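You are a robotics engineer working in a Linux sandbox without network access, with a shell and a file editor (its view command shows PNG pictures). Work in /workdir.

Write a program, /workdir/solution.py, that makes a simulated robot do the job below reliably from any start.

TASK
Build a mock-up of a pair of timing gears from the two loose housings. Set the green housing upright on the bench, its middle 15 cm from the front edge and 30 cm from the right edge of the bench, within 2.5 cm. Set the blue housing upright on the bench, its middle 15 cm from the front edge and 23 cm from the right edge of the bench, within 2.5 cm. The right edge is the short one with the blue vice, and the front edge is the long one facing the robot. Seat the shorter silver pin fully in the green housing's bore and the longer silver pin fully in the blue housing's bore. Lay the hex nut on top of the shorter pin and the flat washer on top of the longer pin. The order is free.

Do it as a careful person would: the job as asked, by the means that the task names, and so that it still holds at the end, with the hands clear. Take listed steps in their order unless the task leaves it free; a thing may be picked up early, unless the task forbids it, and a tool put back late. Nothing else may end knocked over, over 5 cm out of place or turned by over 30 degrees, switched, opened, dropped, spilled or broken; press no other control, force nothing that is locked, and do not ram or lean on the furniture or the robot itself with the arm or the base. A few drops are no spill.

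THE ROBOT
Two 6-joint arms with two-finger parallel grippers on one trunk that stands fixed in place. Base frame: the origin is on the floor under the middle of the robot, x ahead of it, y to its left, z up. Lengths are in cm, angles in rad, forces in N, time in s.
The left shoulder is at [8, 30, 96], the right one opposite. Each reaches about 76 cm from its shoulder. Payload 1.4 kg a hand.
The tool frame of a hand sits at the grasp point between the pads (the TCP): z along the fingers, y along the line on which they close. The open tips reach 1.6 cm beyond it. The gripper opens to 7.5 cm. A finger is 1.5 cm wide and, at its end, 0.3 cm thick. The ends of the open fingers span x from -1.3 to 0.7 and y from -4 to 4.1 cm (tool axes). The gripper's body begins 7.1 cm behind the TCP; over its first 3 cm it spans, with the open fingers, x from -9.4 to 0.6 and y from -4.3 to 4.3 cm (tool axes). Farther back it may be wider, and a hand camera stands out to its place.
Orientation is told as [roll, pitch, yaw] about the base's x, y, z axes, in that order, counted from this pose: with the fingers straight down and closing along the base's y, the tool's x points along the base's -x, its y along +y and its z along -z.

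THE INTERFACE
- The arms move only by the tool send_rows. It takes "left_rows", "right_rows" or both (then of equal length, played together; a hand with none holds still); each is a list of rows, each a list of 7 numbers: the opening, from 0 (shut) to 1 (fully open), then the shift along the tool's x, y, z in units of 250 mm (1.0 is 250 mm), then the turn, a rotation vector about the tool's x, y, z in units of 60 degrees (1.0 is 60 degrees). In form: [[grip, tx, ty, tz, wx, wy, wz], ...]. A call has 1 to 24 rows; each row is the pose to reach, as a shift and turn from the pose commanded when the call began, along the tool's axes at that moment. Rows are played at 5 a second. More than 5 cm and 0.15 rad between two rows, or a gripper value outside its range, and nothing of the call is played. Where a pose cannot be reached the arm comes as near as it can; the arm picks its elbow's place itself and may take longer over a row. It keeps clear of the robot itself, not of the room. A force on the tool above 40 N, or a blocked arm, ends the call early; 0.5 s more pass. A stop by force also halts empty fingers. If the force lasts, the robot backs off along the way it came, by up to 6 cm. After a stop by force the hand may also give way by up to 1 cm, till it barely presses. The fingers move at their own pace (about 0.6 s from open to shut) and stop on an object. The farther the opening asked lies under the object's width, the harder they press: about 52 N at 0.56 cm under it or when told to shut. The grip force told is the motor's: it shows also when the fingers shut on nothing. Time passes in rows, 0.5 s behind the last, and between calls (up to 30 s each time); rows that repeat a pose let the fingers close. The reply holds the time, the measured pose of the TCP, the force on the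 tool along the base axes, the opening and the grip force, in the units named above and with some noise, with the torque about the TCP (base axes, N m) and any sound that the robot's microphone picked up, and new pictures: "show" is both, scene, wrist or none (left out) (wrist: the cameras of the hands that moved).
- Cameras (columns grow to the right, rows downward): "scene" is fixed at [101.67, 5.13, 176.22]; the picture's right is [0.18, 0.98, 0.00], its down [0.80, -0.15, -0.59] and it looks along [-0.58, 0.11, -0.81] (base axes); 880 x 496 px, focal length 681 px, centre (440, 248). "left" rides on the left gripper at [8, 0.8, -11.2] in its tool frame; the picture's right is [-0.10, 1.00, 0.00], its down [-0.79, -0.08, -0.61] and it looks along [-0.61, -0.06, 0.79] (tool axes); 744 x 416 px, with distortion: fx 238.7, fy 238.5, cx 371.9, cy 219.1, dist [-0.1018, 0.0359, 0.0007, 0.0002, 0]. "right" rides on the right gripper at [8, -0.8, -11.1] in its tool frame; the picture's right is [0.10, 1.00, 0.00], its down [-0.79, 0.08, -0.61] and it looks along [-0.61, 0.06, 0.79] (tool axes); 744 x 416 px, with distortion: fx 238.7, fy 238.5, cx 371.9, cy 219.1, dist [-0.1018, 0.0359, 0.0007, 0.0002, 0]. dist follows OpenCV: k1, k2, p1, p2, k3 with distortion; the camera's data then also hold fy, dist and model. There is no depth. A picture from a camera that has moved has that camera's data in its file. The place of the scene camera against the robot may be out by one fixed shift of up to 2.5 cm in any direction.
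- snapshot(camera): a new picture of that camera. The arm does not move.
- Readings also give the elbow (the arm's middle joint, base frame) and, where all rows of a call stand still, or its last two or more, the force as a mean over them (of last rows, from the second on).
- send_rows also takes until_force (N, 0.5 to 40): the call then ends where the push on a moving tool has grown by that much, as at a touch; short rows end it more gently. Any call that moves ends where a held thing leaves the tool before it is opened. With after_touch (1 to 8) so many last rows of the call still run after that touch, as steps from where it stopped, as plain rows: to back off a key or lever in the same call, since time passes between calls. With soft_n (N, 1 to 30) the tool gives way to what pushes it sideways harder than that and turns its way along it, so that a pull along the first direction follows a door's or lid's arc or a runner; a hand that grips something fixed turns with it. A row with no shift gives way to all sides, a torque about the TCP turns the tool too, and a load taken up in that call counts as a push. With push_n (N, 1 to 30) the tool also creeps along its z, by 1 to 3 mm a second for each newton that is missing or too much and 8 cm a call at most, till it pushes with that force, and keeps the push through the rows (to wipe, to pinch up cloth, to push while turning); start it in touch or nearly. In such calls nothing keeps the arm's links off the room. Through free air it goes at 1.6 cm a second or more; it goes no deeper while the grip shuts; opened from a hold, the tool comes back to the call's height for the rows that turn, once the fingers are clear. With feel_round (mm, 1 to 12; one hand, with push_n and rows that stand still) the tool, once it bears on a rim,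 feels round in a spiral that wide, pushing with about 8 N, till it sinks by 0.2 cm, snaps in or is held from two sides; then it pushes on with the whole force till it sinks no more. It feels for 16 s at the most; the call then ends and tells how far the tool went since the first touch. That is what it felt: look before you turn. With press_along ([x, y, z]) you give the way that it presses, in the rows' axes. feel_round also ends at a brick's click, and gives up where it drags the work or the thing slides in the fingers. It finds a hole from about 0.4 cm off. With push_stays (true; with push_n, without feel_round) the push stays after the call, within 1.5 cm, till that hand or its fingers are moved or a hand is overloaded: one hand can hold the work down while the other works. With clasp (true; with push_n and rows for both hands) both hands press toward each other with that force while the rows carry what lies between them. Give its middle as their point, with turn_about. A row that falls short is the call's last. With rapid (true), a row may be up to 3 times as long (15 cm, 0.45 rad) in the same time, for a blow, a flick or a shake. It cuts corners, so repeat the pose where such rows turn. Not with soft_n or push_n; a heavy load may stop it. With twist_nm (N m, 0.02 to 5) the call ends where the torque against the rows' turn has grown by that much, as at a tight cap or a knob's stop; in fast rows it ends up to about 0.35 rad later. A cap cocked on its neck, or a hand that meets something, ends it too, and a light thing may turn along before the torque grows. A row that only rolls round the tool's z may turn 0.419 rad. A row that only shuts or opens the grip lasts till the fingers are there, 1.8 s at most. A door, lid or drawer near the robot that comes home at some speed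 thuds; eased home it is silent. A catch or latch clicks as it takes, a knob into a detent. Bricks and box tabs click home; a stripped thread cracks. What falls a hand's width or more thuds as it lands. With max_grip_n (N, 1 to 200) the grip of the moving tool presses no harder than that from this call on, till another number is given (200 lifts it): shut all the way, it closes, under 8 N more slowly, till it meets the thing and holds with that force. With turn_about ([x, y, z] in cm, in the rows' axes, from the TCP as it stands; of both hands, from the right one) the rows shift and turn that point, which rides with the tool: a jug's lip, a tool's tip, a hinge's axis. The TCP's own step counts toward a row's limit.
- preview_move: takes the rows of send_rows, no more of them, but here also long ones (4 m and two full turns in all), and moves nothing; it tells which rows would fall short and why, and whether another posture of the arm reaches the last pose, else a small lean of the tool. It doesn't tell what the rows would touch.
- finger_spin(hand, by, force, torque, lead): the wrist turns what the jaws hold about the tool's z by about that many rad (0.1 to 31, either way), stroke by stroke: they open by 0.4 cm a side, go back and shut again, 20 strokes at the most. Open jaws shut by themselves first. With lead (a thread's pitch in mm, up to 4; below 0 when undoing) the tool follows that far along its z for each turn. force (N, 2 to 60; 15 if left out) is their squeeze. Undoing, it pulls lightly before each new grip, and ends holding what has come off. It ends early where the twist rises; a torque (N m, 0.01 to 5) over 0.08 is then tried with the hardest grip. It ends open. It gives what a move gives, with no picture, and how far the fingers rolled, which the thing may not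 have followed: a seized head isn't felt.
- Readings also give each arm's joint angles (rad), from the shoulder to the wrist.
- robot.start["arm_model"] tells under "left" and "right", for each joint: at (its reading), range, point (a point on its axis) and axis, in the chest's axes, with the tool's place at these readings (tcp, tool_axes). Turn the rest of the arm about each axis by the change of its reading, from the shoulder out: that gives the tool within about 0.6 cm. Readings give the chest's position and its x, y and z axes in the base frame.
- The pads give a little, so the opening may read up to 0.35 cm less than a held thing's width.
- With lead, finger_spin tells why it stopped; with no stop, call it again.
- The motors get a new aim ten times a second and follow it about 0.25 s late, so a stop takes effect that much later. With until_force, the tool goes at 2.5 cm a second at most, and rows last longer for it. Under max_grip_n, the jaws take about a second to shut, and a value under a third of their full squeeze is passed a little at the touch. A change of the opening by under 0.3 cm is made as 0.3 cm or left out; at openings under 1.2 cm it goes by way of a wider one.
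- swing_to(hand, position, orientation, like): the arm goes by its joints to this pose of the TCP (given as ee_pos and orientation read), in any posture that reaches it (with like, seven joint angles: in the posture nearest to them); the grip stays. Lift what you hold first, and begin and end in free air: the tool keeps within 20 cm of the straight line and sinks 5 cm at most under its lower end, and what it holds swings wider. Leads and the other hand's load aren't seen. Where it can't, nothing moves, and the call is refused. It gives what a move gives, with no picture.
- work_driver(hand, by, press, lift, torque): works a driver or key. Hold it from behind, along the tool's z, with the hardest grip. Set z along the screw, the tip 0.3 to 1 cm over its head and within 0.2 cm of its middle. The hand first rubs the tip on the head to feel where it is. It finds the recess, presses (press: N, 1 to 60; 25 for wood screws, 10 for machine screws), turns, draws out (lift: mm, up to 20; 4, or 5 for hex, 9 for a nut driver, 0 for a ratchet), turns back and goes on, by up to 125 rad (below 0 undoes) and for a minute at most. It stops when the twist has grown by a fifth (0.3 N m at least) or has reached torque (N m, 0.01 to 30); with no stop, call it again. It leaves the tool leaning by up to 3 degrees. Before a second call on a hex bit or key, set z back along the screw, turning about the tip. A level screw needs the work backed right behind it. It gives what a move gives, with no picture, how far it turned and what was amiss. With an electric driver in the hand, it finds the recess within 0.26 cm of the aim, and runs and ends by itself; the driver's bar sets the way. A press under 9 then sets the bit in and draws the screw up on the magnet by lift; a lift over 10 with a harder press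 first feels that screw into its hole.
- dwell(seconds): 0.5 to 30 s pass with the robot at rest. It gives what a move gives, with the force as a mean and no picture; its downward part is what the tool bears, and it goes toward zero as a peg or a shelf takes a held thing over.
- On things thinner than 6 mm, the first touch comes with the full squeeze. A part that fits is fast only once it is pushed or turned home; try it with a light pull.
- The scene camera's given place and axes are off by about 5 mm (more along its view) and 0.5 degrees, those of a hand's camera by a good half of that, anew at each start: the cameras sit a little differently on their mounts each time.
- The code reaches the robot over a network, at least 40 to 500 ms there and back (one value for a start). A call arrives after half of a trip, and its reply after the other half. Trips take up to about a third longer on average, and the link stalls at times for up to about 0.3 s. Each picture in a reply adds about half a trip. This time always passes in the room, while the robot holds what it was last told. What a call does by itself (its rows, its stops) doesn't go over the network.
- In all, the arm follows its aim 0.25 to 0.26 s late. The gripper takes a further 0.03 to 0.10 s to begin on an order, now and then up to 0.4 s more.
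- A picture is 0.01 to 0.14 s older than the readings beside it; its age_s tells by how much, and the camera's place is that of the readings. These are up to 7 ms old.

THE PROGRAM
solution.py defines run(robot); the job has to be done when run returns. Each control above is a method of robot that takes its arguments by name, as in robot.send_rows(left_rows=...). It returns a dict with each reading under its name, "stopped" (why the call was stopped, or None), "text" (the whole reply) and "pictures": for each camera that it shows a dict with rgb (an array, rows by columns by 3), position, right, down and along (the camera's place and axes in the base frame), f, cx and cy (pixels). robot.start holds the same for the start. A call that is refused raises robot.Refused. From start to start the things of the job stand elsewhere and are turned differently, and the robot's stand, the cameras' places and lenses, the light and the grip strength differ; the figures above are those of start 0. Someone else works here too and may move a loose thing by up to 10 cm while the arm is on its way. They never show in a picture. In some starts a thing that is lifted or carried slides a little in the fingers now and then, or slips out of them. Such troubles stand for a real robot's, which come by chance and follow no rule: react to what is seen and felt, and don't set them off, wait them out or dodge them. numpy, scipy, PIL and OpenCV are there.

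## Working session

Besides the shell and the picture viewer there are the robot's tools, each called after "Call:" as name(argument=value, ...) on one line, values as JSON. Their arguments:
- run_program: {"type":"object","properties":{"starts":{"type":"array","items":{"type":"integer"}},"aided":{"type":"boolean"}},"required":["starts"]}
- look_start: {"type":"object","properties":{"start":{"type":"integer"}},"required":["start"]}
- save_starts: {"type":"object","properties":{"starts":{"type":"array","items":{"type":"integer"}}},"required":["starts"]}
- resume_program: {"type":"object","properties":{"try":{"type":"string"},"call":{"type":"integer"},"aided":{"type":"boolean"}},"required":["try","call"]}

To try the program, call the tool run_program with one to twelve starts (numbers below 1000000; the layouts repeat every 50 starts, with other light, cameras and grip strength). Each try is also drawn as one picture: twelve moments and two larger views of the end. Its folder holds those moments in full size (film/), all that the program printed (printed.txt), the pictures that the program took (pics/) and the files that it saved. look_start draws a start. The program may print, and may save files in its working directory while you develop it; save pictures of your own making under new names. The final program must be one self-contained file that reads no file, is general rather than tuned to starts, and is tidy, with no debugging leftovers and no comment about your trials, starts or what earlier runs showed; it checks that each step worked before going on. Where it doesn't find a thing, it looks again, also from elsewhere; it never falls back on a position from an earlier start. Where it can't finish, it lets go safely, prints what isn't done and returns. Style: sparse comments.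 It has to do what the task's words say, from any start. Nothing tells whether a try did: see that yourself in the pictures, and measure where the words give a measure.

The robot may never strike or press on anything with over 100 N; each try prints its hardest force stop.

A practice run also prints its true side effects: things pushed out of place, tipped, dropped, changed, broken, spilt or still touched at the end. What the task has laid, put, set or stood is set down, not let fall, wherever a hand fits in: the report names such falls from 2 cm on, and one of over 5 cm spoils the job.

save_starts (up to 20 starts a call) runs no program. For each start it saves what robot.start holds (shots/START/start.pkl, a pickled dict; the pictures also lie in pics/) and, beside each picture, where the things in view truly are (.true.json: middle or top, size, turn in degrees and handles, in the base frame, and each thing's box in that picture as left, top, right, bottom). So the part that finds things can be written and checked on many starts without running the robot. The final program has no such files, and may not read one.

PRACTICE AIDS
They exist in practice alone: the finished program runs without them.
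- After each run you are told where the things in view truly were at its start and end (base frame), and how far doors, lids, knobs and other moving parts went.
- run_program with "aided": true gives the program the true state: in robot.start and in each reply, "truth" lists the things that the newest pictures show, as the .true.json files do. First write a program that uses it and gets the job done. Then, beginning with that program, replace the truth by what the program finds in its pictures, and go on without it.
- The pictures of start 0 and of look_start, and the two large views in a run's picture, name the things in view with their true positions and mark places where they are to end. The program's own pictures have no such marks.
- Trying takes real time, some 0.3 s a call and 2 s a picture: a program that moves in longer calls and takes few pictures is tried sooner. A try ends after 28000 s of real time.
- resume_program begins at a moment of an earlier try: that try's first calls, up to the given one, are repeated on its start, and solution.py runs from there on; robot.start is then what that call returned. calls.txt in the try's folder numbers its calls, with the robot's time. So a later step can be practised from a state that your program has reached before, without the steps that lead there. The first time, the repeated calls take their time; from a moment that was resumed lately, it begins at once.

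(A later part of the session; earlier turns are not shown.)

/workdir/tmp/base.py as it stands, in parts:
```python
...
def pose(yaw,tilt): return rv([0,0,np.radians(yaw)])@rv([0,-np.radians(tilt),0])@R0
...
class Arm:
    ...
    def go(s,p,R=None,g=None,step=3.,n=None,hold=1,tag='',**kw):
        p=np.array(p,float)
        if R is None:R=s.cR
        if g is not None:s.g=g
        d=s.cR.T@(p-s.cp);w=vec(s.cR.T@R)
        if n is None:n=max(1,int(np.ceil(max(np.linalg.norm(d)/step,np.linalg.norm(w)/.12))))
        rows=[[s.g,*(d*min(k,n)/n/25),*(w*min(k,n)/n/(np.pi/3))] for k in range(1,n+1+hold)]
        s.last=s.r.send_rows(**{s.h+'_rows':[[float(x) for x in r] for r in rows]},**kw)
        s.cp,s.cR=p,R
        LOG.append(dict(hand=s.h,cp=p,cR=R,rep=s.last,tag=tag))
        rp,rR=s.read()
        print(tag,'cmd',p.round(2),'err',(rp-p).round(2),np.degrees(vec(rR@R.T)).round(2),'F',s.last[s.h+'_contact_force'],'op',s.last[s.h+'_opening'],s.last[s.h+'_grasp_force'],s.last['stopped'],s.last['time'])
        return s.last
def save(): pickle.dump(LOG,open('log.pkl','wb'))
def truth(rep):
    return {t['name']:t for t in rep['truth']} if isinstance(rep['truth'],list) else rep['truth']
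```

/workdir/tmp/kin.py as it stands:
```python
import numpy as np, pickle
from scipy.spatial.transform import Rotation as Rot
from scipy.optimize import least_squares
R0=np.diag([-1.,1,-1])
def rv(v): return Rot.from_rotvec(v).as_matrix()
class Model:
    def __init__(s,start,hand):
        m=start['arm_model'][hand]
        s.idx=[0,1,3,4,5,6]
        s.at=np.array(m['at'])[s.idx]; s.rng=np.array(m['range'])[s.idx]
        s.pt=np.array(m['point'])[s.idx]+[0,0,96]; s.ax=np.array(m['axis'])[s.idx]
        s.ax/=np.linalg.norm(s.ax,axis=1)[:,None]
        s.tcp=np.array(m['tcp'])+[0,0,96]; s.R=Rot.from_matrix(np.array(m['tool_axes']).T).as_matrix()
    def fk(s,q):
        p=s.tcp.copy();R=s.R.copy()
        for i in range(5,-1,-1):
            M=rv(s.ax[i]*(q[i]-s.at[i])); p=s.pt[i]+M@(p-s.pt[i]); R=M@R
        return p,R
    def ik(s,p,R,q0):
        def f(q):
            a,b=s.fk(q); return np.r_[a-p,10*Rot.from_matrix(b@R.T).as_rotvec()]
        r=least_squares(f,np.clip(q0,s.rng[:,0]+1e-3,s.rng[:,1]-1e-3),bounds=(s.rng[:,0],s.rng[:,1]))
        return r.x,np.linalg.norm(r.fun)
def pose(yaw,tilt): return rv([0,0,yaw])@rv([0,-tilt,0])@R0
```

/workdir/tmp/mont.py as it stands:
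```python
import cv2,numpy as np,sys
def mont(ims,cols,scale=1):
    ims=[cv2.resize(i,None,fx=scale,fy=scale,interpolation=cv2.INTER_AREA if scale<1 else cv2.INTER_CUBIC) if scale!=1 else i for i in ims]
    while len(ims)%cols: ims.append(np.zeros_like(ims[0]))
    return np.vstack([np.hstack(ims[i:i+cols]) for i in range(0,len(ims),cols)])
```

```bash
cd /workdir; ls runs/002_start0 runs/002_start0/pics | head -40; head -c 7500 runs/002_start0/printed.txt; head -5 runs/002_start0/calls.txt
```

```text
runs/002_start0:
calls.txt
film
film.png
log.pkl
pics
printed.txt
solution.py

runs/002_start0/pics:
000_left.json
000_left.png
000_right.json
000_right.png
000_scene.json
000_scene.png
003_right.json
003_right.png
004_right.json
004_right.png
005_right.json
005_right.png
007_right.json
007_right.png
008_right.json
008_right.png
009_right.json
009_right.png
011_right.json
011_right.png
012_right.json
012_right.png
014_right.json
014_right.png
015_right.json
015_right.png
<class 'list'> [{'name': 'spare bearing housing', 'centre': [44.5, 16.9, 83.0], 'size': [5.8, 4.8, 2.0], 'yaw': -152.0, 'tilt': 0, 'foot_top_z': [82.0, 84.0]}, {'name': 'right bench top', 'top': [46.0, 29.0, 82.0], 'size': [112.0, 26.0], 'yaw': -90.0}, {'name': 'chipped bearing housing', 'centre': [42.0, -21.0, 83.1], 'size': [5.8, 4.8, 2.3], 'yaw': -90.0, 'tilt': 0, 'foot_top_z': [82.0, 84.3]}, {'name': 'short aluminium pin', 'centre': [55.3, 11.0, 84.4], 'size': [2.5, 2.5, 4.8], 'yaw': -156.0, 'tilt': 0, 'foot_top_z': [82.0, 86.8]}, {'name': 'bore', 'top': [44.5, 16.9, 82.0], 'size': [2.7, 2.7], 'yaw': -13
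['Refused', 'start']
{'stopped': None, 'text': 'right hand would fall short: row 1 (row 1: joint 4 at its end (1 is at the shoulder); short by 47.0 cm and 0.0 rad; no clear posture reaches the last pose from here)', 'right hand would fall short': 'row 1 (row 1: joint 4 at its end (1 is at the shoulder); short by 47.0 cm and 0.0 rad; no clear posture reaches the last pose from here)', 'truth': [{'name': 'spare bearing housing', 'centre': [44.5, 16.9, 83.0], 'size': [5.8, 4.8, 2.0], 'yaw': -152.0, 'tilt': 0, 'foot_top_z': [82.0, 84.0]}, {'name': 'right bench top', 'top': [46.0, 29.0, 82.0], 'size': [112.0, 26.0], 'yaw': -90.0}, {'name': 'chipped bearing housing', 'centre': [42.0, -21.0, 83.1], 'size': [5.8, 4.8, 2.3], 'yaw': -90.0, 'tilt': 0, 'foot_top_z': [82.0, 84.3]}, {'name': 'short aluminium pin', 'centre': [55.3, 11.0, 84.4], 'size': [2.5, 2.5, 4.8], 'yaw': -156.0, 'tilt': 0, 'foot_top_z': [82.0, 86.8]}, {'name': 'bore', 'top': [44.5, 16.9, 82.0], 'size': [2.7, 2.7], 'yaw': -132.0}, {'name': 'aluminium pin', 'centre': [44.2, -27.0, 84.8], 'size': [2.5, 2.5, 5.7], 'yaw': 174.0, 'tilt': 0, 'foot_top_z': [82.0, 87.7]}, {'name': 'bore', 'top': [42.0, -21.0, 82.0], 'size': [2.7, 2.7], 'yaw': -102.0}, {'name': 'nut', 'centre': [37.9, -6.0, 82.4], 'size': [1.9, 1.6, 0.8], 'yaw': -122.0, 'tilt': 0, 'foot_top_z': [82.0, 82.8]}, {'name': 'washer', 'centre': [40.3, -2.4, 82.1], 'size': [2.4, 2.4, 0.3], 'yaw': 95.0, 'tilt': 0, 'foot_top_z': [82.0, 82.3]}, {'name': 'parts scale tare button', 'centre': [61.4, 20.5, 83.9], 'handles': [[61.4, 20.5, 84.1]], 'moves': 'slides', 'axis': [0.0, 0.0, -1.0], 'now': -0.0, 'shut_open': [0.0, 0.2]}, {'name': 'pad of batch cards', 'centre': [65.0, 45.0, 82.4], 'size': [12.7, 7.6, 0.9], 'yaw': -93.0, 'tilt': 0, 'foot_top_z': [82.0, 82.9]}, {'name':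 'parts scale', 'centre': [70.0, 26.0, 82.9], 'size': [17.0, 22.0, 1.8], 'yaw': -90.0, 'tilt': 0, 'foot_top_z': [82.0, 83.8]}, {'name': 'sponge', 'centre': [64.0, 8.0, 83.6], 'corners': [[68.9, 10.2, 82.3], [60.1, 11.7, 82.3], [59.1, 5.8, 83.7], [67.9, 4.3, 84.9]], 'top_z': 85.2}], 'pictures': {}}
still cmd [ 24.79 -11.38 103.26] err [0. 0. 0.] [0. 0. 0.] F [1.2, -0.2, -0.3] op 7.5 0.1 None 1.2
time: 1.2
left_ee_pos: [30.8, 29.73, 103.12]
left_orientation: [-0.007, -0.01, -0.01]
left_contact_force: [-0.3, 0.1, -0.1]
left_mean force: [0.08, 0.1, -0.35]
left_torque: [-0.03, -0.01, 0.01]
left_opening: 7.5
left_grasp_force: 0.0
left_joint angles: [0.007, 0.084, 0.0, 1.532, 1.515, 1.564, -0.003]
left_elbow: [10.2, 29.99, 122.29]
right_ee_pos: [24.79, -11.38, 103.26]
right_orientation: [0.002, -0.002, 0.005]
right_contact_force: [1.2, -0.2, -0.3]
right_mean force: [-0.22, 0.0, -0.14]
right_torque: [-0.02, -0.03, 0.04]
right_opening: 7.5
right_grasp_force: 0.1
right_joint angles: [0.677, 0.113, 0.0, 1.496, 1.529, 1.571, 0.672]
right_elbow: [9.89, -26.91, 122.2]
right joints allow a turn about the tool's z of: [1.396, -2.967]
chest position: [-0.02, -0.01, 96.01]
chest axes: [[1.0, 0.0, 0.0], [0.0, 1.0, 0.0], [0.0, 0.0, 1.0]]
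v cmd [ 36. -14.  98.] err [0.02 0.16 0.14] [ 0.54 -0.21 -0.3 ] F [0.5, 0.5, 1.1] op 7.5 0.0 None 3.1
{'stopped': None, 'text': '', 'time': 3.1, 'left_ee_pos': [30.8, 29.73, 103.12], 'left_orientation': [-0.007, -0.01, -0.01], 'left_contact_force': [-0.4, 0.3, -0.7], 'left_torque': [-0.01, 0.01, 0.0], 'left_opening': 7.5, 'left_grasp_force': 0.1, 'left_joint angles': [0.007, 0.084, 0.0, 1.532, 1.515, 1.564, -0.003], 'left_elbow': [10.2, 29.99, 122.29], 'right_ee_pos': [36.02, -13.84, 98.14], 'right_orientation': [0.009, -0.267, 0.167], 'right_contact_force': [0.5, 0.5, 1.1], 'right_torque': [0.04, 0.03, -0.02], 'right_opening': 7.5, 'right_grasp_force': 0.0, 'right_joint angles': [0.49, 0.185, 0.0, 1.604, 1.096, 1.646, 0.312], 'right_elbow': [11.99, -26.8, 121.91], "right joints allow a turn about the tool's z of": [1.745, -2.443], 'chest position': [-0.02, -0.01, 96.01], 'chest axes': [[1.0, 0.0, 0.0], [0.0, 1.0, 0.0], [0.0, 0.0, 1.0]], 'truth': '', 'pictures': ''}
[{'name': 'spare bearing housing', 'centre': [44.5, 16.9, 83.0], 'size': [5.8, 4.8, 2.0], 'yaw': -152.0, 'tilt': 0, 'foot_top_z': [82.0, 84.0]}, {'name': 'right bench top', 'top': [46.0, 29.0, 82.0], 'size': [112.0, 26.0], 'yaw': -90.0}, {'name': 'chipped bearing housing', 'centre': [42.0, -21.0, 83.1], 'size': [5.8, 4.8, 2.3], 'yaw': -90.0, 'tilt': 0, 'foot_top_z': [82.0, 84.3]}, {'name': 'short aluminium pin', 'centre': [55.3, 11.0, 84.4], 'size': [2.5, 2.5, 4.8], 'yaw': -156.0, 'tilt': 0, 'foot_top_z': [82.0, 86.8]}, {'name': 'bore', 'top': [44.5, 16.9, 82.0], 'size': [2.7, 2.7], 'yaw': -132.0}, {'name': 'aluminium pin', 'centre': [44.2, -27.0, 84.8], 'size': [2.5, 2.5, 5.7], 'yaw': 174.0, 'tilt': 0, 'foot_top_z': [82.0, 87.7]}, {'name': 'bore', 'top': [42.0, -21.0, 82.0], 'size': [2.7, 2.7], 'yaw': -102.0},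 {'name': 'nut', 'centre': [37.9, -6.0, 82.4], 'size': [1.9, 1.6, 0.8], 'yaw': -122.0, 'tilt': 0, 'foot_top_z': [82.0, 82.8]}, {'name': 'washer', 'centre': [40.3, -2.4, 82.1], 'size': [2.4, 2.4, 0.3], 'yaw': 95.0, 'tilt': 0, 'foot_top_z': [82.0, 82.3]}, {'name': 'parts scale tare button', 'centre': [61.4, 20.5, 83.9], 'handles': [[61.4, 20.5, 84.1]], 'moves': 'slides', 'axis': [0.0, 0.0, -1.0], 'now': -0.0, 'shut_open': [0.0, 0.2]}, {'name': 'sponge', 'centre': [64.0, 8.0, 83.6], 'corners': [[68.9, 10.2, 82.3], [60.1, 11.7, 82.3], [59.1, 5.8, 83.7], [67.9, 4.3, 84.9]], 'top_z': 85.2}, {'name': 'vice jaw', 'centre': [70.0, -28.7, 88.4], 'moves': 'slides', 'axis': [0.0, -
v cmd [ 46. -14.  96.] err [-0.03  0.08  0.15] [-0.09 -0.51 -0.28] F [-10.5, -3.0, -4.4] op 7.5 0.0 None 4.8
v cmd [50. -4. 95.] err [-0.09 -0.31  0.4 ] [-0.01  0.02 -0.49] F [-7.4, -3.0, -2.7] op 7.5 0.1 None 6.6
v cmd [ 42. -21.  94.] err [ 0.13 -0.03 -0.4 ] [-0.21  0.2   0.08] F [5.4, 1.3, 1.4] op 7.5 0.1 None 8.9
v cmd [ 42. -21.  94.] err [ 0.06 -0.02 -0.12] [-0.09  0.49  0.2 ] F [4.0, 0.1, 0.5] op 7.5 0.2 None 10.9
v cmd [ 38. -21.  92.] err [ 0.11 -0.11 -0.08] [-0.    0.61  0.4 ] F [3.4, 0.2, 0.4] op 7.5 0.1 None 12.3
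v cmd [ 42. -21.  92.] err [-0.2   0.11  0.15] [ 0.14 -0.26  0.62] F [-4.8, -1.4, -2.1] op 7.5 0.2 None 14.4
v cmd [ 42. -16.  92.] err [-0.03 -0.16  0.14] [-0.2  -0.57 -0.69] F [-4.3, -1.9, -1.1] op 7.5 0.0 None 18.4
v cmd [55. -4. 93.] err [-0.03 -0.28  0.29] [ 0.08 -0.16  0.3 ] F [-9.2, -4.3, -1.8] op 7.5 0.2 None 20.6
v cmd [47. -8. 90.] err [ 0.15 -0.02 -0.53] [-0.28  0.52  0.02] F [4.8, 2.9, 0.6] op 7.5 0.1 None 22.3
s cmd [47.1 -8.  90. ] err [ 0.06 -0.03 -0.54] [-0.28  0.52  0.02] F [3.4, 1.4, 0.9] op 7.5 0.1 None 23.3
s cmd [47.2 -8.  90. ] err [-0.03 -0.06 -0.54] [-0.28  0.52  0.02] F [0.9, 0.2, 0.1] op 7.5 0.0 None 24.1
s cmd [47.3 -8.  90. ] err [-0.12 -0.07 -0.54] [-0.28  0.52  0.02] F [1.0, -0.3, -0.2] op 7.5 0.1 None 25.0
s cmd [47.4 -8.  90. ] err [-0.16 -0.12 -0.52] [-0.28  0.52 -0.1 ] F [-1.8, -1.3, 1 0.1 s preview_move
2 1.2 s send_rows
3 3.1 s send_rows
4 4.8 s send_rows
5 6.6 s send_rows
```

```bash
cd /workdir; cat > tmp/ov.py <<'E'
import sys;sys.path.insert(0,'tmp')
from mont import *
import pickle
def proj(pic,P):
    P=np.atleast_2d(P)-pic['position']
    x,y,z=P@pic['right'],P@pic['down'],P@pic['along']
    x=x/z;y=y/z
    if 'dist' in pic:
        k1,k2,p1,p2,k3=pic['dist'];r2=x*x+y*y;g=1+k1*r2+k2*r2**2+k3*r2**3
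        x,y=x*g+2*p1*x*y+p2*(r2+2*x*x),y*g+p1*(r2+2*y*y)+2*p2*x*y
    return np.c_[pic['cx']+pic['f']*x,pic['cy']+pic.get('fy',pic['f'])*y]
def circ(c,r,z):
    a=np.linspace(0,2*np.pi,40);return np.c_[c[0]+r*np.cos(a),c[1]+r*np.sin(a),np.full(40,z)]
def overlay(pic,truth):
    im=pic['rgb'][...,::-1].copy()
    for t in truth:
        n=t['name']
        if any(k in n for k in('housing','pin','nut','washer')):
            for z in t['foot_top_z']:
                cv2.polylines(im,[(proj(pic,circ(t['centre'],1.3,z))*16).astype(np.int32)],False,(0,0,255),1,cv2.LINE_AA,4)
    return im
if __name__=='__main__':
    L=pickle.load(open(sys.argv[1]+'/log.pkl','rb'))
    ims=[]
    for e in L:
        for c,p in e['rep']['pictures'].items():
            if c!='scene': ims.append(overlay(p,e['rep']['truth'])[::-1,::-1])
    cv2.imwrite('tmp/a.png',mont([ims[int(i)] for i in sys.argv[2:]],2))
E
python3 tmp/ov.py runs/002_start0 0 1 3 4 8 9
```

```text
/workdir/tmp/ov.py:20: RuntimeWarning: invalid value encountered in cast
  cv2.polylines(im,[(proj(pic,circ(t['centre'],1.3,z))*16).astype(np.int32)],False,(0,0,255),1,cv2.LINE_AA,4)
```

View /workdir/tmp/a.png

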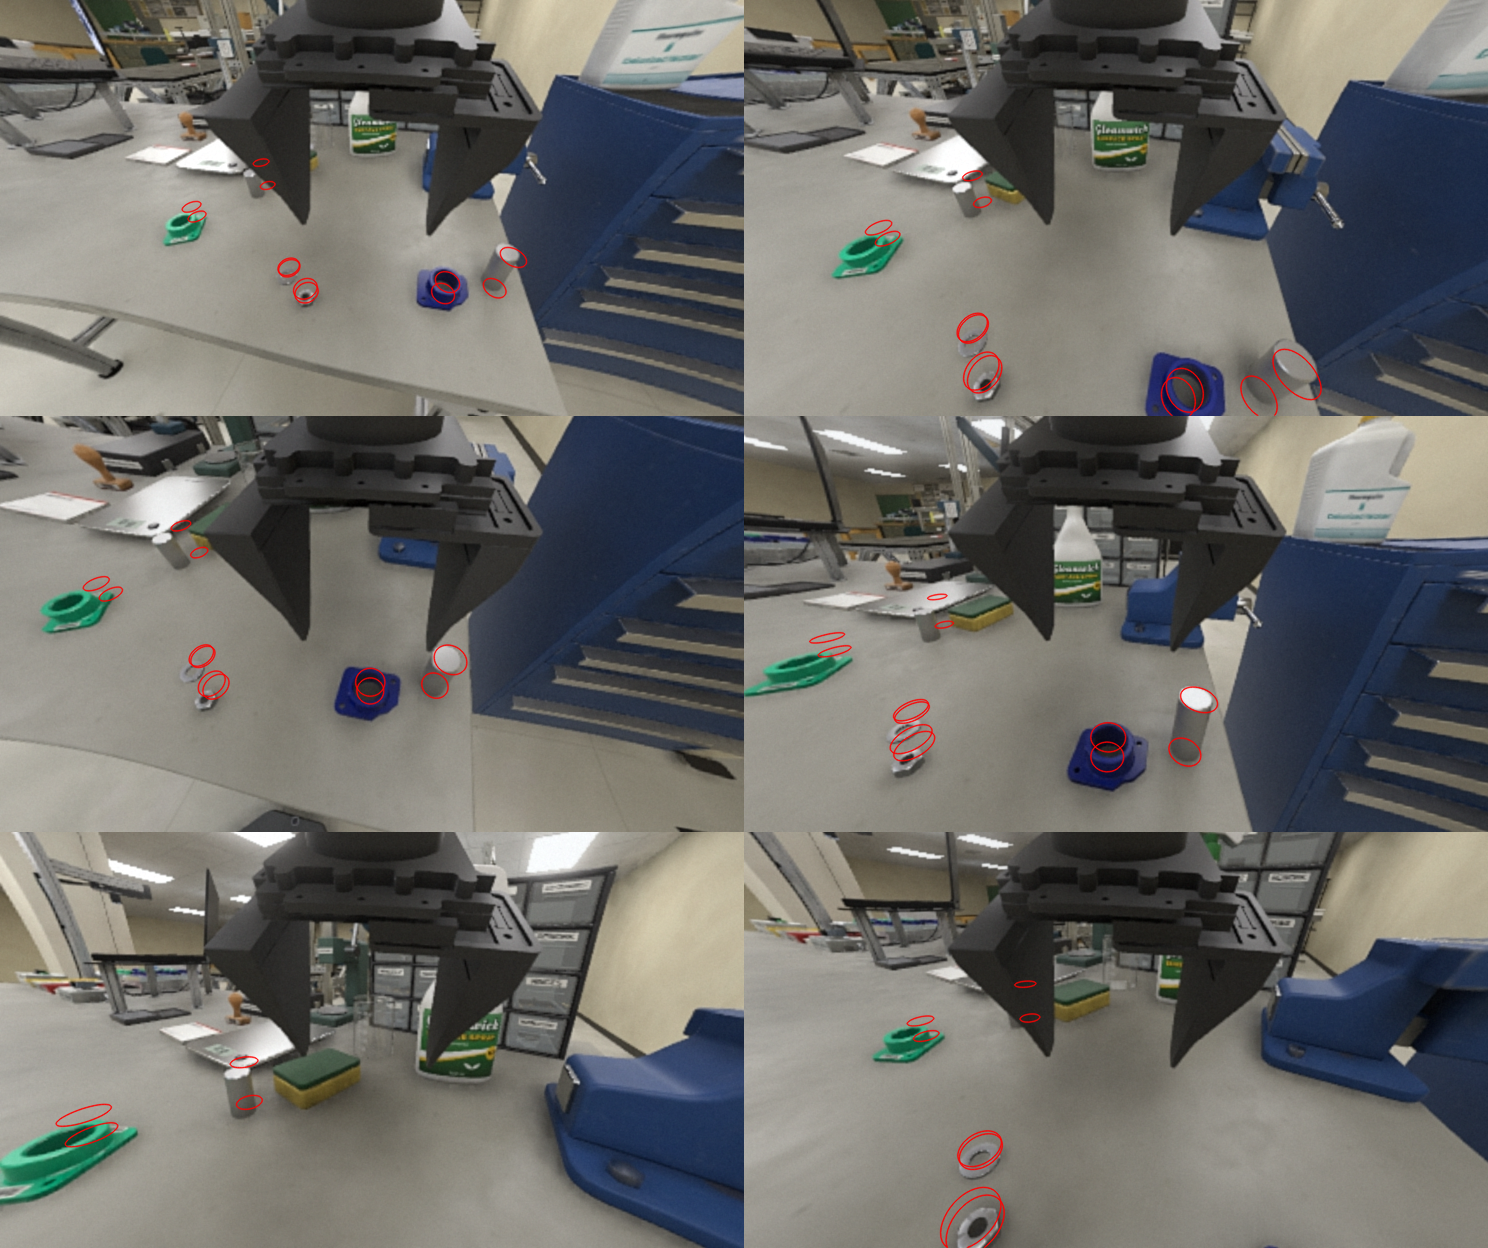

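```bash
cd /workdir; cat > tmp/z.py <<'E'
import sys;sys.path.insert(0,'tmp')
from ov import *
from kin import *
L=pickle.load(open('runs/002_start0/log.pkl','rb'))
P=[(e['rep']['pictures']['right'],e['rep']['truth']) for e in L if e['rep']['pictures']]
def crop(i,name,w=55):
    p,t=P[i];c=[o for o in t if o['name']==name][0]['centre']
    u=proj(p,c)[0];im=cv2.getRectSubPix(p['rgb'][...,::-1].copy(),(2*w,2*w),tuple(u))[::-1,::-1]
    return cv2.resize(im,(330,330),interpolation=cv2.INTER_CUBIC)
cv2.imwrite('tmp/a.png',mont([crop(3,'chipped bearing housing'),crop(4,'chipped bearing housing'),crop(5,'chipped bearing housing'),crop(6,'chipped bearing housing'),crop(4,'aluminium pin'),crop(5,'aluminium pin'),crop(7,'spare bearing housing'),crop(7,'washer')],4))
st=pickle.load(open('shots/0/start.pkl','rb'));m=Model(st,'right')
np.set_printoptions(precision=2,suppress=True,linewidth=200)
prev=None
for e in L:
    q=np.array(e['rep']['right_joint angles'])[m.idx]
    qc,_=m.ik(e['cp'],e['cR'],q)
    qr,_=m.ik(np.array(e['rep']['right_ee_pos']),Rot.from_euler('xyz',e['rep']['right_orientation']).as_matrix()@R0,q)
    if prev is not None: print('dcmd',np.degrees(qc-prev),'err',np.degrees(qr-qc), np.round(np.linalg.norm(m.fk(q)[0]-e['rep']['right_ee_pos']),2))
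    prev=qc
E
python3 tmp/z.py | cut -c1-120
```

```text
dcmd [-10.68   4.23   6.38 -24.73   4.63 -20.97] err [ 0.03 -0.19 -0.05 -0.16 -0.28  0.41] 0.05
dcmd [ -6.29  21.27 -24.74   2.86  -2.85 -10.94] err [ 0.23 -0.46  0.41 -0.37  0.4   0.41] 0.02
dcmd [  8.81  10.81 -13.78  -7.12  -1.5   -6.02] err [-0.23 -0.58  0.07  0.53  0.11  0.24] 0.07
dcmd [-17.01 -10.04  17.87  17.17  -0.26   3.05] err [-0.01  0.58  0.04 -0.38  0.16 -0.09] 0.04
dcmd [  0.98 -27.82  39.52 -41.62   2.29   0.37] err [-0.11  0.55 -0.49  0.42 -0.18 -0.25] 0.06
dcmd [ 3.53 -6.59 11.32 -3.56  6.65 11.85] err [-0.44  0.62 -0.6   0.45 -0.56 -0.66] 0.02
dcmd [ -2.1   19.26 -25.15  23.15   7.53  38.53] err [ 0.21 -0.72  0.64 -0.31 -0.14 -0.41] 0.03
dcmd [  3.74   1.57  -1.82  -3.78 -29.24 -92.84] err [-0.02 -0.7   0.68 -0.56  0.55  0.55] 0.07
dcmd [  8.18  24.04 -34.64  -8.87  12.73  38.44] err [-0.31 -0.67  0.56 -0.07 -0.35 -0.5 ] 0.04
dcmd [  0.29 -12.1   23.37  -1.27   0.13   0.26] err [-0.12  1.05 -0.55  0.09 -0.06 -0.12] 0.05
dcmd [-0.06  0.2  -0.31  0.11 -0.03 -0.06] err [-0.07  0.86 -0.24 -0.03 -0.04 -0.08] 0.04
dcmd [-0.06  0.2  -0.31  0.11 -0.03 -0.06] err [-0.05  0.65  0.09 -0.15 -0.03 -0.06] 0.04
dcmd [-0.06  0.2  -0.31  0.11 -0.03 -0.06] err [-0.01  0.46  0.39 -0.26 -0.01 -0.02] 0.02
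dcmd [-0.06  0.2  -0.31  0.11 -0.03 -0.06] err [-0.03  0.32  0.57 -0.29  0.03  0.06] 0.05
dcmd [-0.12  0.4  -0.63  0.23 -0.05 -0.11] err [ 0.03 -0.09  0.68 -0.56  0.05  0.11] 0.03
dcmd [-0.12  0.41 -0.64  0.23 -0.05 -0.11] err [ 0.12 -0.48  0.45 -0.46  0.14  0.3 ] 0.05
dcmd [-0.12  0.41 -0.65  0.24 -0.05 -0.11] err [ 0.17 -0.46  0.25 -0.34  0.16  0.35] 0.07
dcmd [ 0.06 -0.21  0.32 -0.12  0.03  0.05] err [ 0.13 -0.25 -0.11 -0.19  0.14  0.31] 0.06
dcmd [ 0.06 -0.2   0.32 -0.12  0.03  0.05] err [ 0.06 -0.08 -0.4  -0.07  0.11  0.25] 0.06
dcmd [ 0.06 -0.2   0.32 -0.12  0.03  0.05] err [ 0.01  0.1  -0.59 -0.01  0.09  0.2 ] 0.05
dcmd [ 0.06 -0.2   0.32 -0.12  0.03  0.06] err [ 0.01  0.2  -0.65  0.    0.04  0.1 ] 0.05
dcmd [ 0.12 -0.4   0.63 -0.23  0.05  0.11] err [-0.04  0.65 -0.63  0.17  0.02  0.05] 0.05
dcmd [ 0.12 -0.4   0.63 -0.23  0.05  0.11] err [-0.09  1.05 -0.7   0.36 -0.02 -0.04] 0.05
dcmd [ 0.12 -0.4   0.62 -0.22  0.05  0.11] err [-0.16  1.03 -0.46  0.25 -0.05 -0.11] 0.07
dcmd [ 0.12  0.11 -0.17  0.06  0.05  0.11] err [-0.28  0.92 -0.26  0.17 -0.11 -0.22] 0.08
dcmd [ 0.12  0.11 -0.17  0.06  0.05  0.1 ] err [-0.27  0.8  -0.01  0.03 -0.15 -0.31] 0.04
dcmd [ 0.12  0.11 -0.17  0.06  0.05  0.1 ] err [-0.26  0.74  0.05  0.14 -0.26 -0.3 ] 0.03
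dcmd [ 0.12  0.11 -0.17  0.06  0.05  0.1 ] err [-0.24  0.53  0.38 -0.1  -0.3  -0.38] 0.03
dcmd [ 0.23  0.22 -0.34  0.12  0.1   0.21] err [-0.19  0.33  0.65 -0.16 -0.28 -0.34] 0.08
dcmd [ 0.23  0.22 -0.35  0.13  0.1   0.21] err [-0.16  0.16  0.83 -0.17 -0.27 -0.31] 0.01
dcmd [ 0.23  0.22 -0.35  0.13  0.1   0.21] err [-0.13 -0.05  0.36 -0.12 -0.25 -0.29] 0.07
dcmd [-0.11 -0.11  0.18 -0.06 -0.05 -0.1 ] err [-0.04  0.01  0.23 -0.11 -0.21 -0.2 ] 0.03
dcmd [-0.11 -0.11  0.18 -0.06 -0.05 -0.1 ] err [ 0.03  0.1   0.11 -0.08 -0.19 -0.15] 0.04
dcmd [-0.11 -0.11  0.17 -0.06 -0.05 -0.1 ] err [ 0.05  0.23 -0.07 -0.03 -0.13 -0.02] 0.02
dcmd [-0.11 -0.11  0.17 -0.06 -0.05 -0.1 ] err [ 0.07  0.37 -0.26  0.02 -0.23 -0.  ] 0.02
dcmd [-0.23 -0.22  0.34 -0.12 -0.1  -0.21] err [ 0.17  0.51 -0.05  0.02 -0.17  0.15] 0.04
dcmd [-0.23 -0.22  0.34 -0.12 -0.1  -0.21] err [ 0.2   0.77 -0.41  0.12  0.05  0.38] 0.08
dcmd [-0.23 -0.22  0.33 -0.12 -0.1  -0.21] err [ 0.22  0.9  -0.45  0.2   0.06  0.39] 0.04
dcmd [-0.   -0.05 -0.16  0.21  0.    0.  ] err [ 0.14  0.78 -0.03 -0.1   0.14  0.32] 0.06
dcmd [ 0.   -0.04 -0.16  0.21  0.   -0.  ] err [ 0.1   0.81  0.14 -0.3   0.12  0.28] 0.02
dcmd [ 0.   -0.04 -0.16  0.21  0.    0.  ] err [ 0.1   0.84  0.29 -0.48  0.12  0.28] 0.05
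dcmd [-0.   -0.04 -0.17  0.21  0.    0.  ] err [ 0.1   0.97  0.28 -0.43  0.13  0.29] 0.05
dcmd [ 0.   -0.08 -0.33  0.42 -0.   -0.  ] err [ 0.05  1.03  0.47 -0.39  0.1   0.24] 0.04
dcmd [ 0.   -0.08 -0.34  0.42  0.    0.  ] err [ 0.04  0.93  0.63 -0.57  0.07  0.18] 0.03
dcmd [-0.   -0.08 -0.34  0.42  0.   -0.  ] err [ 0.1   0.97  0.56 -0.54  0.1   0.23] 0.06
dcmd [-0.    0.04  0.17 -0.21  0.    0.  ] err [ 0.1   0.83  0.56 -0.51  0.12  0.29] 0.06
dcmd [-0.    0.04  0.17 -0.21  0.   -0.  ] err [ 0.09  0.8   0.34 -0.27  0.12  0.28] 0.08
dcmd [ 0.    0.04  0.17 -0.21 -0.    0.  ] err [ 0.09  0.76  0.16 -0.04  0.12  0.28] 0.08
dcmd [-0.    0.04  0.17 -0.21  0.   -0.  ] err [ 0.1   0.75 -0.04  0.12  0.12  0.28] 0.07
dcmd [ 0.    0.08  0.33 -0.42  0.   -0.  ] err [ 0.07  0.71 -0.18  0.18  0.11  0.26] 0.06
dcmd [-0.    0.09  0.33 -0.42 -0.    0.  ] err [ 0.06  0.53 -0.18  0.13  0.11  0.24] 0.05
dcmd [-0.    0.09  0.32 -0.41  0.   -0.  ] err [ 0.06  0.49 -0.48  0.35  0.11  0.25] 0.06
```

View /workdir/tmp/a.png

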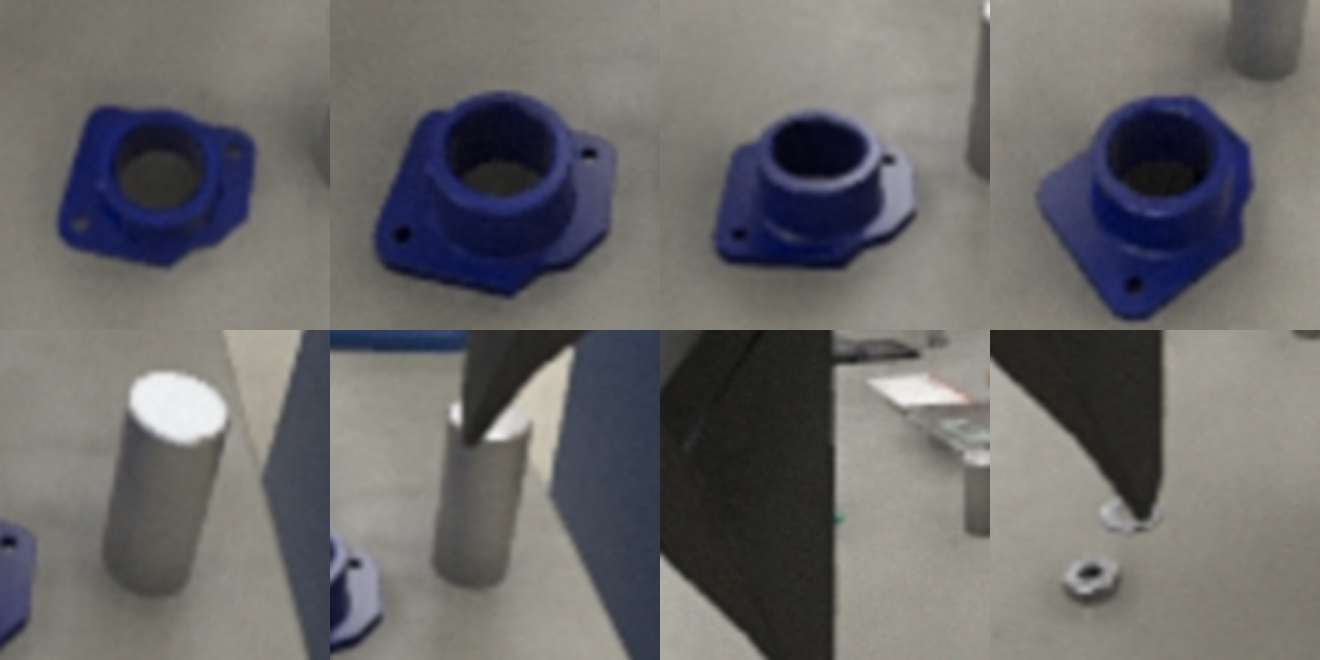

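```bash
cd /workdir; sed -i "s/^        print(tag,'cmd'/        if tag and tag[0]=='!': print(tag,'cmd'/" tmp/base.py; cat tmp/base.py > solution.py; cat >> solution.py <<'E'
def run(robot):
    T=truth(robot.start);rng=np.random.default_rng(1)
    c=lambda n:np.array(T[n]['centre'])
    for hand,by,name in(('right',-30,'chipped bearing housing'),('left',30,'spare bearing housing')):
        a=Arm(robot,hand)
        home=a.cp.copy()
        if home[2]<95: a.go([home[0]-5,home[1],97]);home=a.cp.copy()
        h=c(name)
        def az(p): return np.degrees(np.arctan2(p[1]-by,p[0]-6))
        a.go([h[0]-4,h[1],96],pose(az(h),15))
        for g in (1,.7,.4,.2):
            a.go(a.cp,g=g,hold=2,show='wrist',tag='finger')
        a.g=1
        for dx,z,dy,t in((0,90.5,0,0),(3,90.5,0,0),(1,90.5,50,5),(1,90.5,-50,5),(-1,90.5,0,25)):
            a.go([h[0]+dx,h[1],z],pose(az(h)+dy,t+(10 if np.hypot(h[0]+dx-6,h[1]-by)>44 else 0)),show='wrist',tag='close')
        cen=np.mean([c(n) for n in ('nut','washer',name)],0)
        for k in range(16):
            for _ in range(100):
                p=np.array([rng.uniform(cen[0]-10,cen[0]+4),rng.uniform(cen[1]-10,cen[1]+10),rng.uniform(91.5,97)])
                t=rng.uniform(0,40);r=np.hypot(p[0]-6,p[1]-by)
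                if r<40+.42*t: break
            a.go(p,pose(az(p)+rng.uniform(-40,40),t),show='wrist',tag='cal')
        a.go([30,by,100],pose(0,10))
    pickle.dump(robot.start,open('start.pkl','wb'))
    save()
E
```

```text
(no output)
```

Call:
run_program(starts=[3,13], aided=true)

```text
start 3: the program ran to its end; ended at 111 s after 54 calls; force stops 0; side effects: none; picture: runs/003_start3/film.png
truly, at the start (base frame, cm): spare bearing housing middle [42.3, 10.4, 83.0], turned -112.0 degrees; right bench top top [46.0, 29.0, 82.0], turned -90.0 degrees; chipped bearing housing middle [39.7, -16.7, 83.1], turned -94.0 degrees; short aluminium pin middle [45.2, 23.5, 84.4], turned 42.0 degrees; bore top [42.3, 10.4, 82.0], turned -92.0 degrees; aluminium pin middle [53.4, -23.0, 84.8], turned 9.0 degrees; bore top [39.7, -16.7, 82.0], turned -106.0 degrees; nut middle [41.2, -5.4, 82.4], turned 21.0 degrees; washer middle [33.1, -13.4, 82.1], turned -95.0 degrees; pad of batch cards middle [65.0, 45.0, 82.4], turned -93.0 degrees
truly, at the end (base frame, cm): spare bearing housing middle [42.3, 10.4, 83.0], turned -112.0 degrees; right bench top top [46.0, 29.0, 82.0], turned -90.0 degrees; chipped bearing housing middle [39.7, -16.7, 83.1], turned -94.0 degrees; short aluminium pin middle [45.2, 23.5, 84.4], turned 42.0 degrees; bore top [42.3, 10.4, 82.0], turned -92.0 degrees; aluminium pin middle [53.4, -23.0, 84.8], turned 9.0 degrees; bore top [39.7, -16.7, 82.0], turned -106.0 degrees; nut middle [41.2, -5.4, 82.4], turned 21.0 degrees; washer middle [33.1, -13.4, 82.1], turned -95.0 degrees; parts scale tare button middle [61.4, 20.5, 83.9], slid to -0.0 (shut 0.0, open 0.2); vice jaw middle [70.0, -28.7, 88.4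], slid to 0.0 (shut 0.0, open 8.0); pad of batch cards middle [65.0, 45.0, 82.4], turned -93.0 degrees; vice screw bar middle [70.0, -37.5, 86.6], turned to 0.0 degrees (shut 0.0, open 200.0); sponge middle [64.0, 8.0, 83.6]; parts scale middle [70.0, 26.0, 82.9], turned -90.0 degrees
truly, parts that move: vice jaw slides from 0 (shut) to 80 (open) mm: 0 at the start, 0 to 0 on the way, 0 at the end; vice screw bar turns from 0 (shut) to 200 (open) degrees: 0 at the start, 0 to 0 on the way, 0 at the end; spray bottle trigger turns from 0 (shut) to 20 (open) degrees: -0 at the start, -0 to -0 on the way, -0 at the end; parts scale tare button slides from 0 (shut) to 2 (open) mm: -0 at the start, -0 to -0 on the way, -0 at the end

start 13: the program ran to its end; ended at 104 s after 54 calls; force stops 0; side effects: none; picture: runs/003_start13/film.png
truly, at the start (base frame, cm): spare bearing housing middle [47.8, 10.0, 83.0], turned 10.0 degrees; right bench top top [51.0, 29.0, 82.0], turned -90.0 degrees; chipped bearing housing middle [48.1, -15.2, 83.1], turned -7.0 degrees; short aluminium pin middle [54.4, 12.8, 84.4], turned -27.0 degrees; bore top [47.8, 10.0, 82.0], turned 30.0 degrees; aluminium pin middle [58.0, -5.5, 84.8], turned -95.0 degrees; bore top [48.1, -15.2, 82.0], turned -19.0 degrees; nut middle [42.3, -5.7, 82.4], turned 98.0 degrees; washer middle [46.3, -0.7, 82.1], turned -99.0 degrees
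truly, at the end (base frame, cm): spare bearing housing middle [47.8, 10.0, 83.0], turned 10.0 degrees; right bench top top [51.0, 29.0, 82.0], turned -90.0 degrees; chipped bearing housing middle [48.1, -15.2, 83.1], turned -7.0 degrees; short aluminium pin middle [54.4, 12.8, 84.4], turned -27.0 degrees; bore top [47.8, 10.0, 82.0], turned 30.0 degrees; aluminium pin middle [58.0, -5.5, 84.8], turned -95.0 degrees; bore top [48.1, -15.2, 82.0], turned -19.0 degrees; nut middle [42.3, -5.7, 82.4], turned 98.0 degrees; washer middle [46.3, -0.7, 82.1], turned -99.0 degrees; parts scale tare button middle [66.4, 20.5, 83.9], slid to -0.0 (shut 0.0, open 0.2)
truly, parts that move: vice jaw slides from 0 (shut) to 80 (open) mm: 0 at the start, 0 to 0 on the way, 0 at the end; vice screw bar turns from 0 (shut) to 200 (open) degrees: 0 at the start, 0 to 0 on the way, 0 at the end; parts scale tare button slides from 0 (shut) to 2 (open) mm: -0 at the start, -0 to -0 on the way, -0 at the end; spray bottle trigger turns from 0 (shut) to 20 (open) degrees: -0 at the start, -0 to -0 on the way, -0 at the end
```

```bash
cd /workdir; cat > tmp/z.py <<'E'
import sys;sys.path.insert(0,'tmp')
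from ov import *
L=pickle.load(open('runs/003_start3/log.pkl','rb'))
ims=[]
for hand,name in(('right','chipped bearing housing'),('left','spare bearing housing')):
    P=[(e['rep']['pictures'][hand],e['rep']['truth']) for e in L if e['tag']=='close' and e['hand']==hand]
    for p,t in [P[1],P[2],P[4]]:
        c=np.array([o for o in t if o['name']==name][0]['centre'])
        u=proj(p,c)[0];im=cv2.getRectSubPix(p['rgb'][...,::-1].copy(),(110,110),tuple(u))[::-1,::-1]
        ims.append(cv2.resize(im,(330,330),interpolation=cv2.INTER_CUBIC))
a=mont(ims,3)
F=[e['rep']['pictures']['right']['rgb'][150:360,200:550,::-1][::-1,::-1] for e in L if e['tag']=='finger' and e['hand']=='right']
F=[cv2.resize(np.clip((f/255.)**.6*255,0,255).astype(np.uint8),(495,297),interpolation=cv2.INTER_CUBIC) for f in (F[0],F[3])]
print([e['rep'][e['hand']+'_opening'] for e in L if e['tag']=='finger'])
cv2.imwrite('tmp/a.png',np.vstack([a,np.hstack(F)]))
E
python3 tmp/z.py
```

```text
[7.49, 5.29, 2.99, 1.51, 7.49, 5.29, 2.99, 1.51]
```

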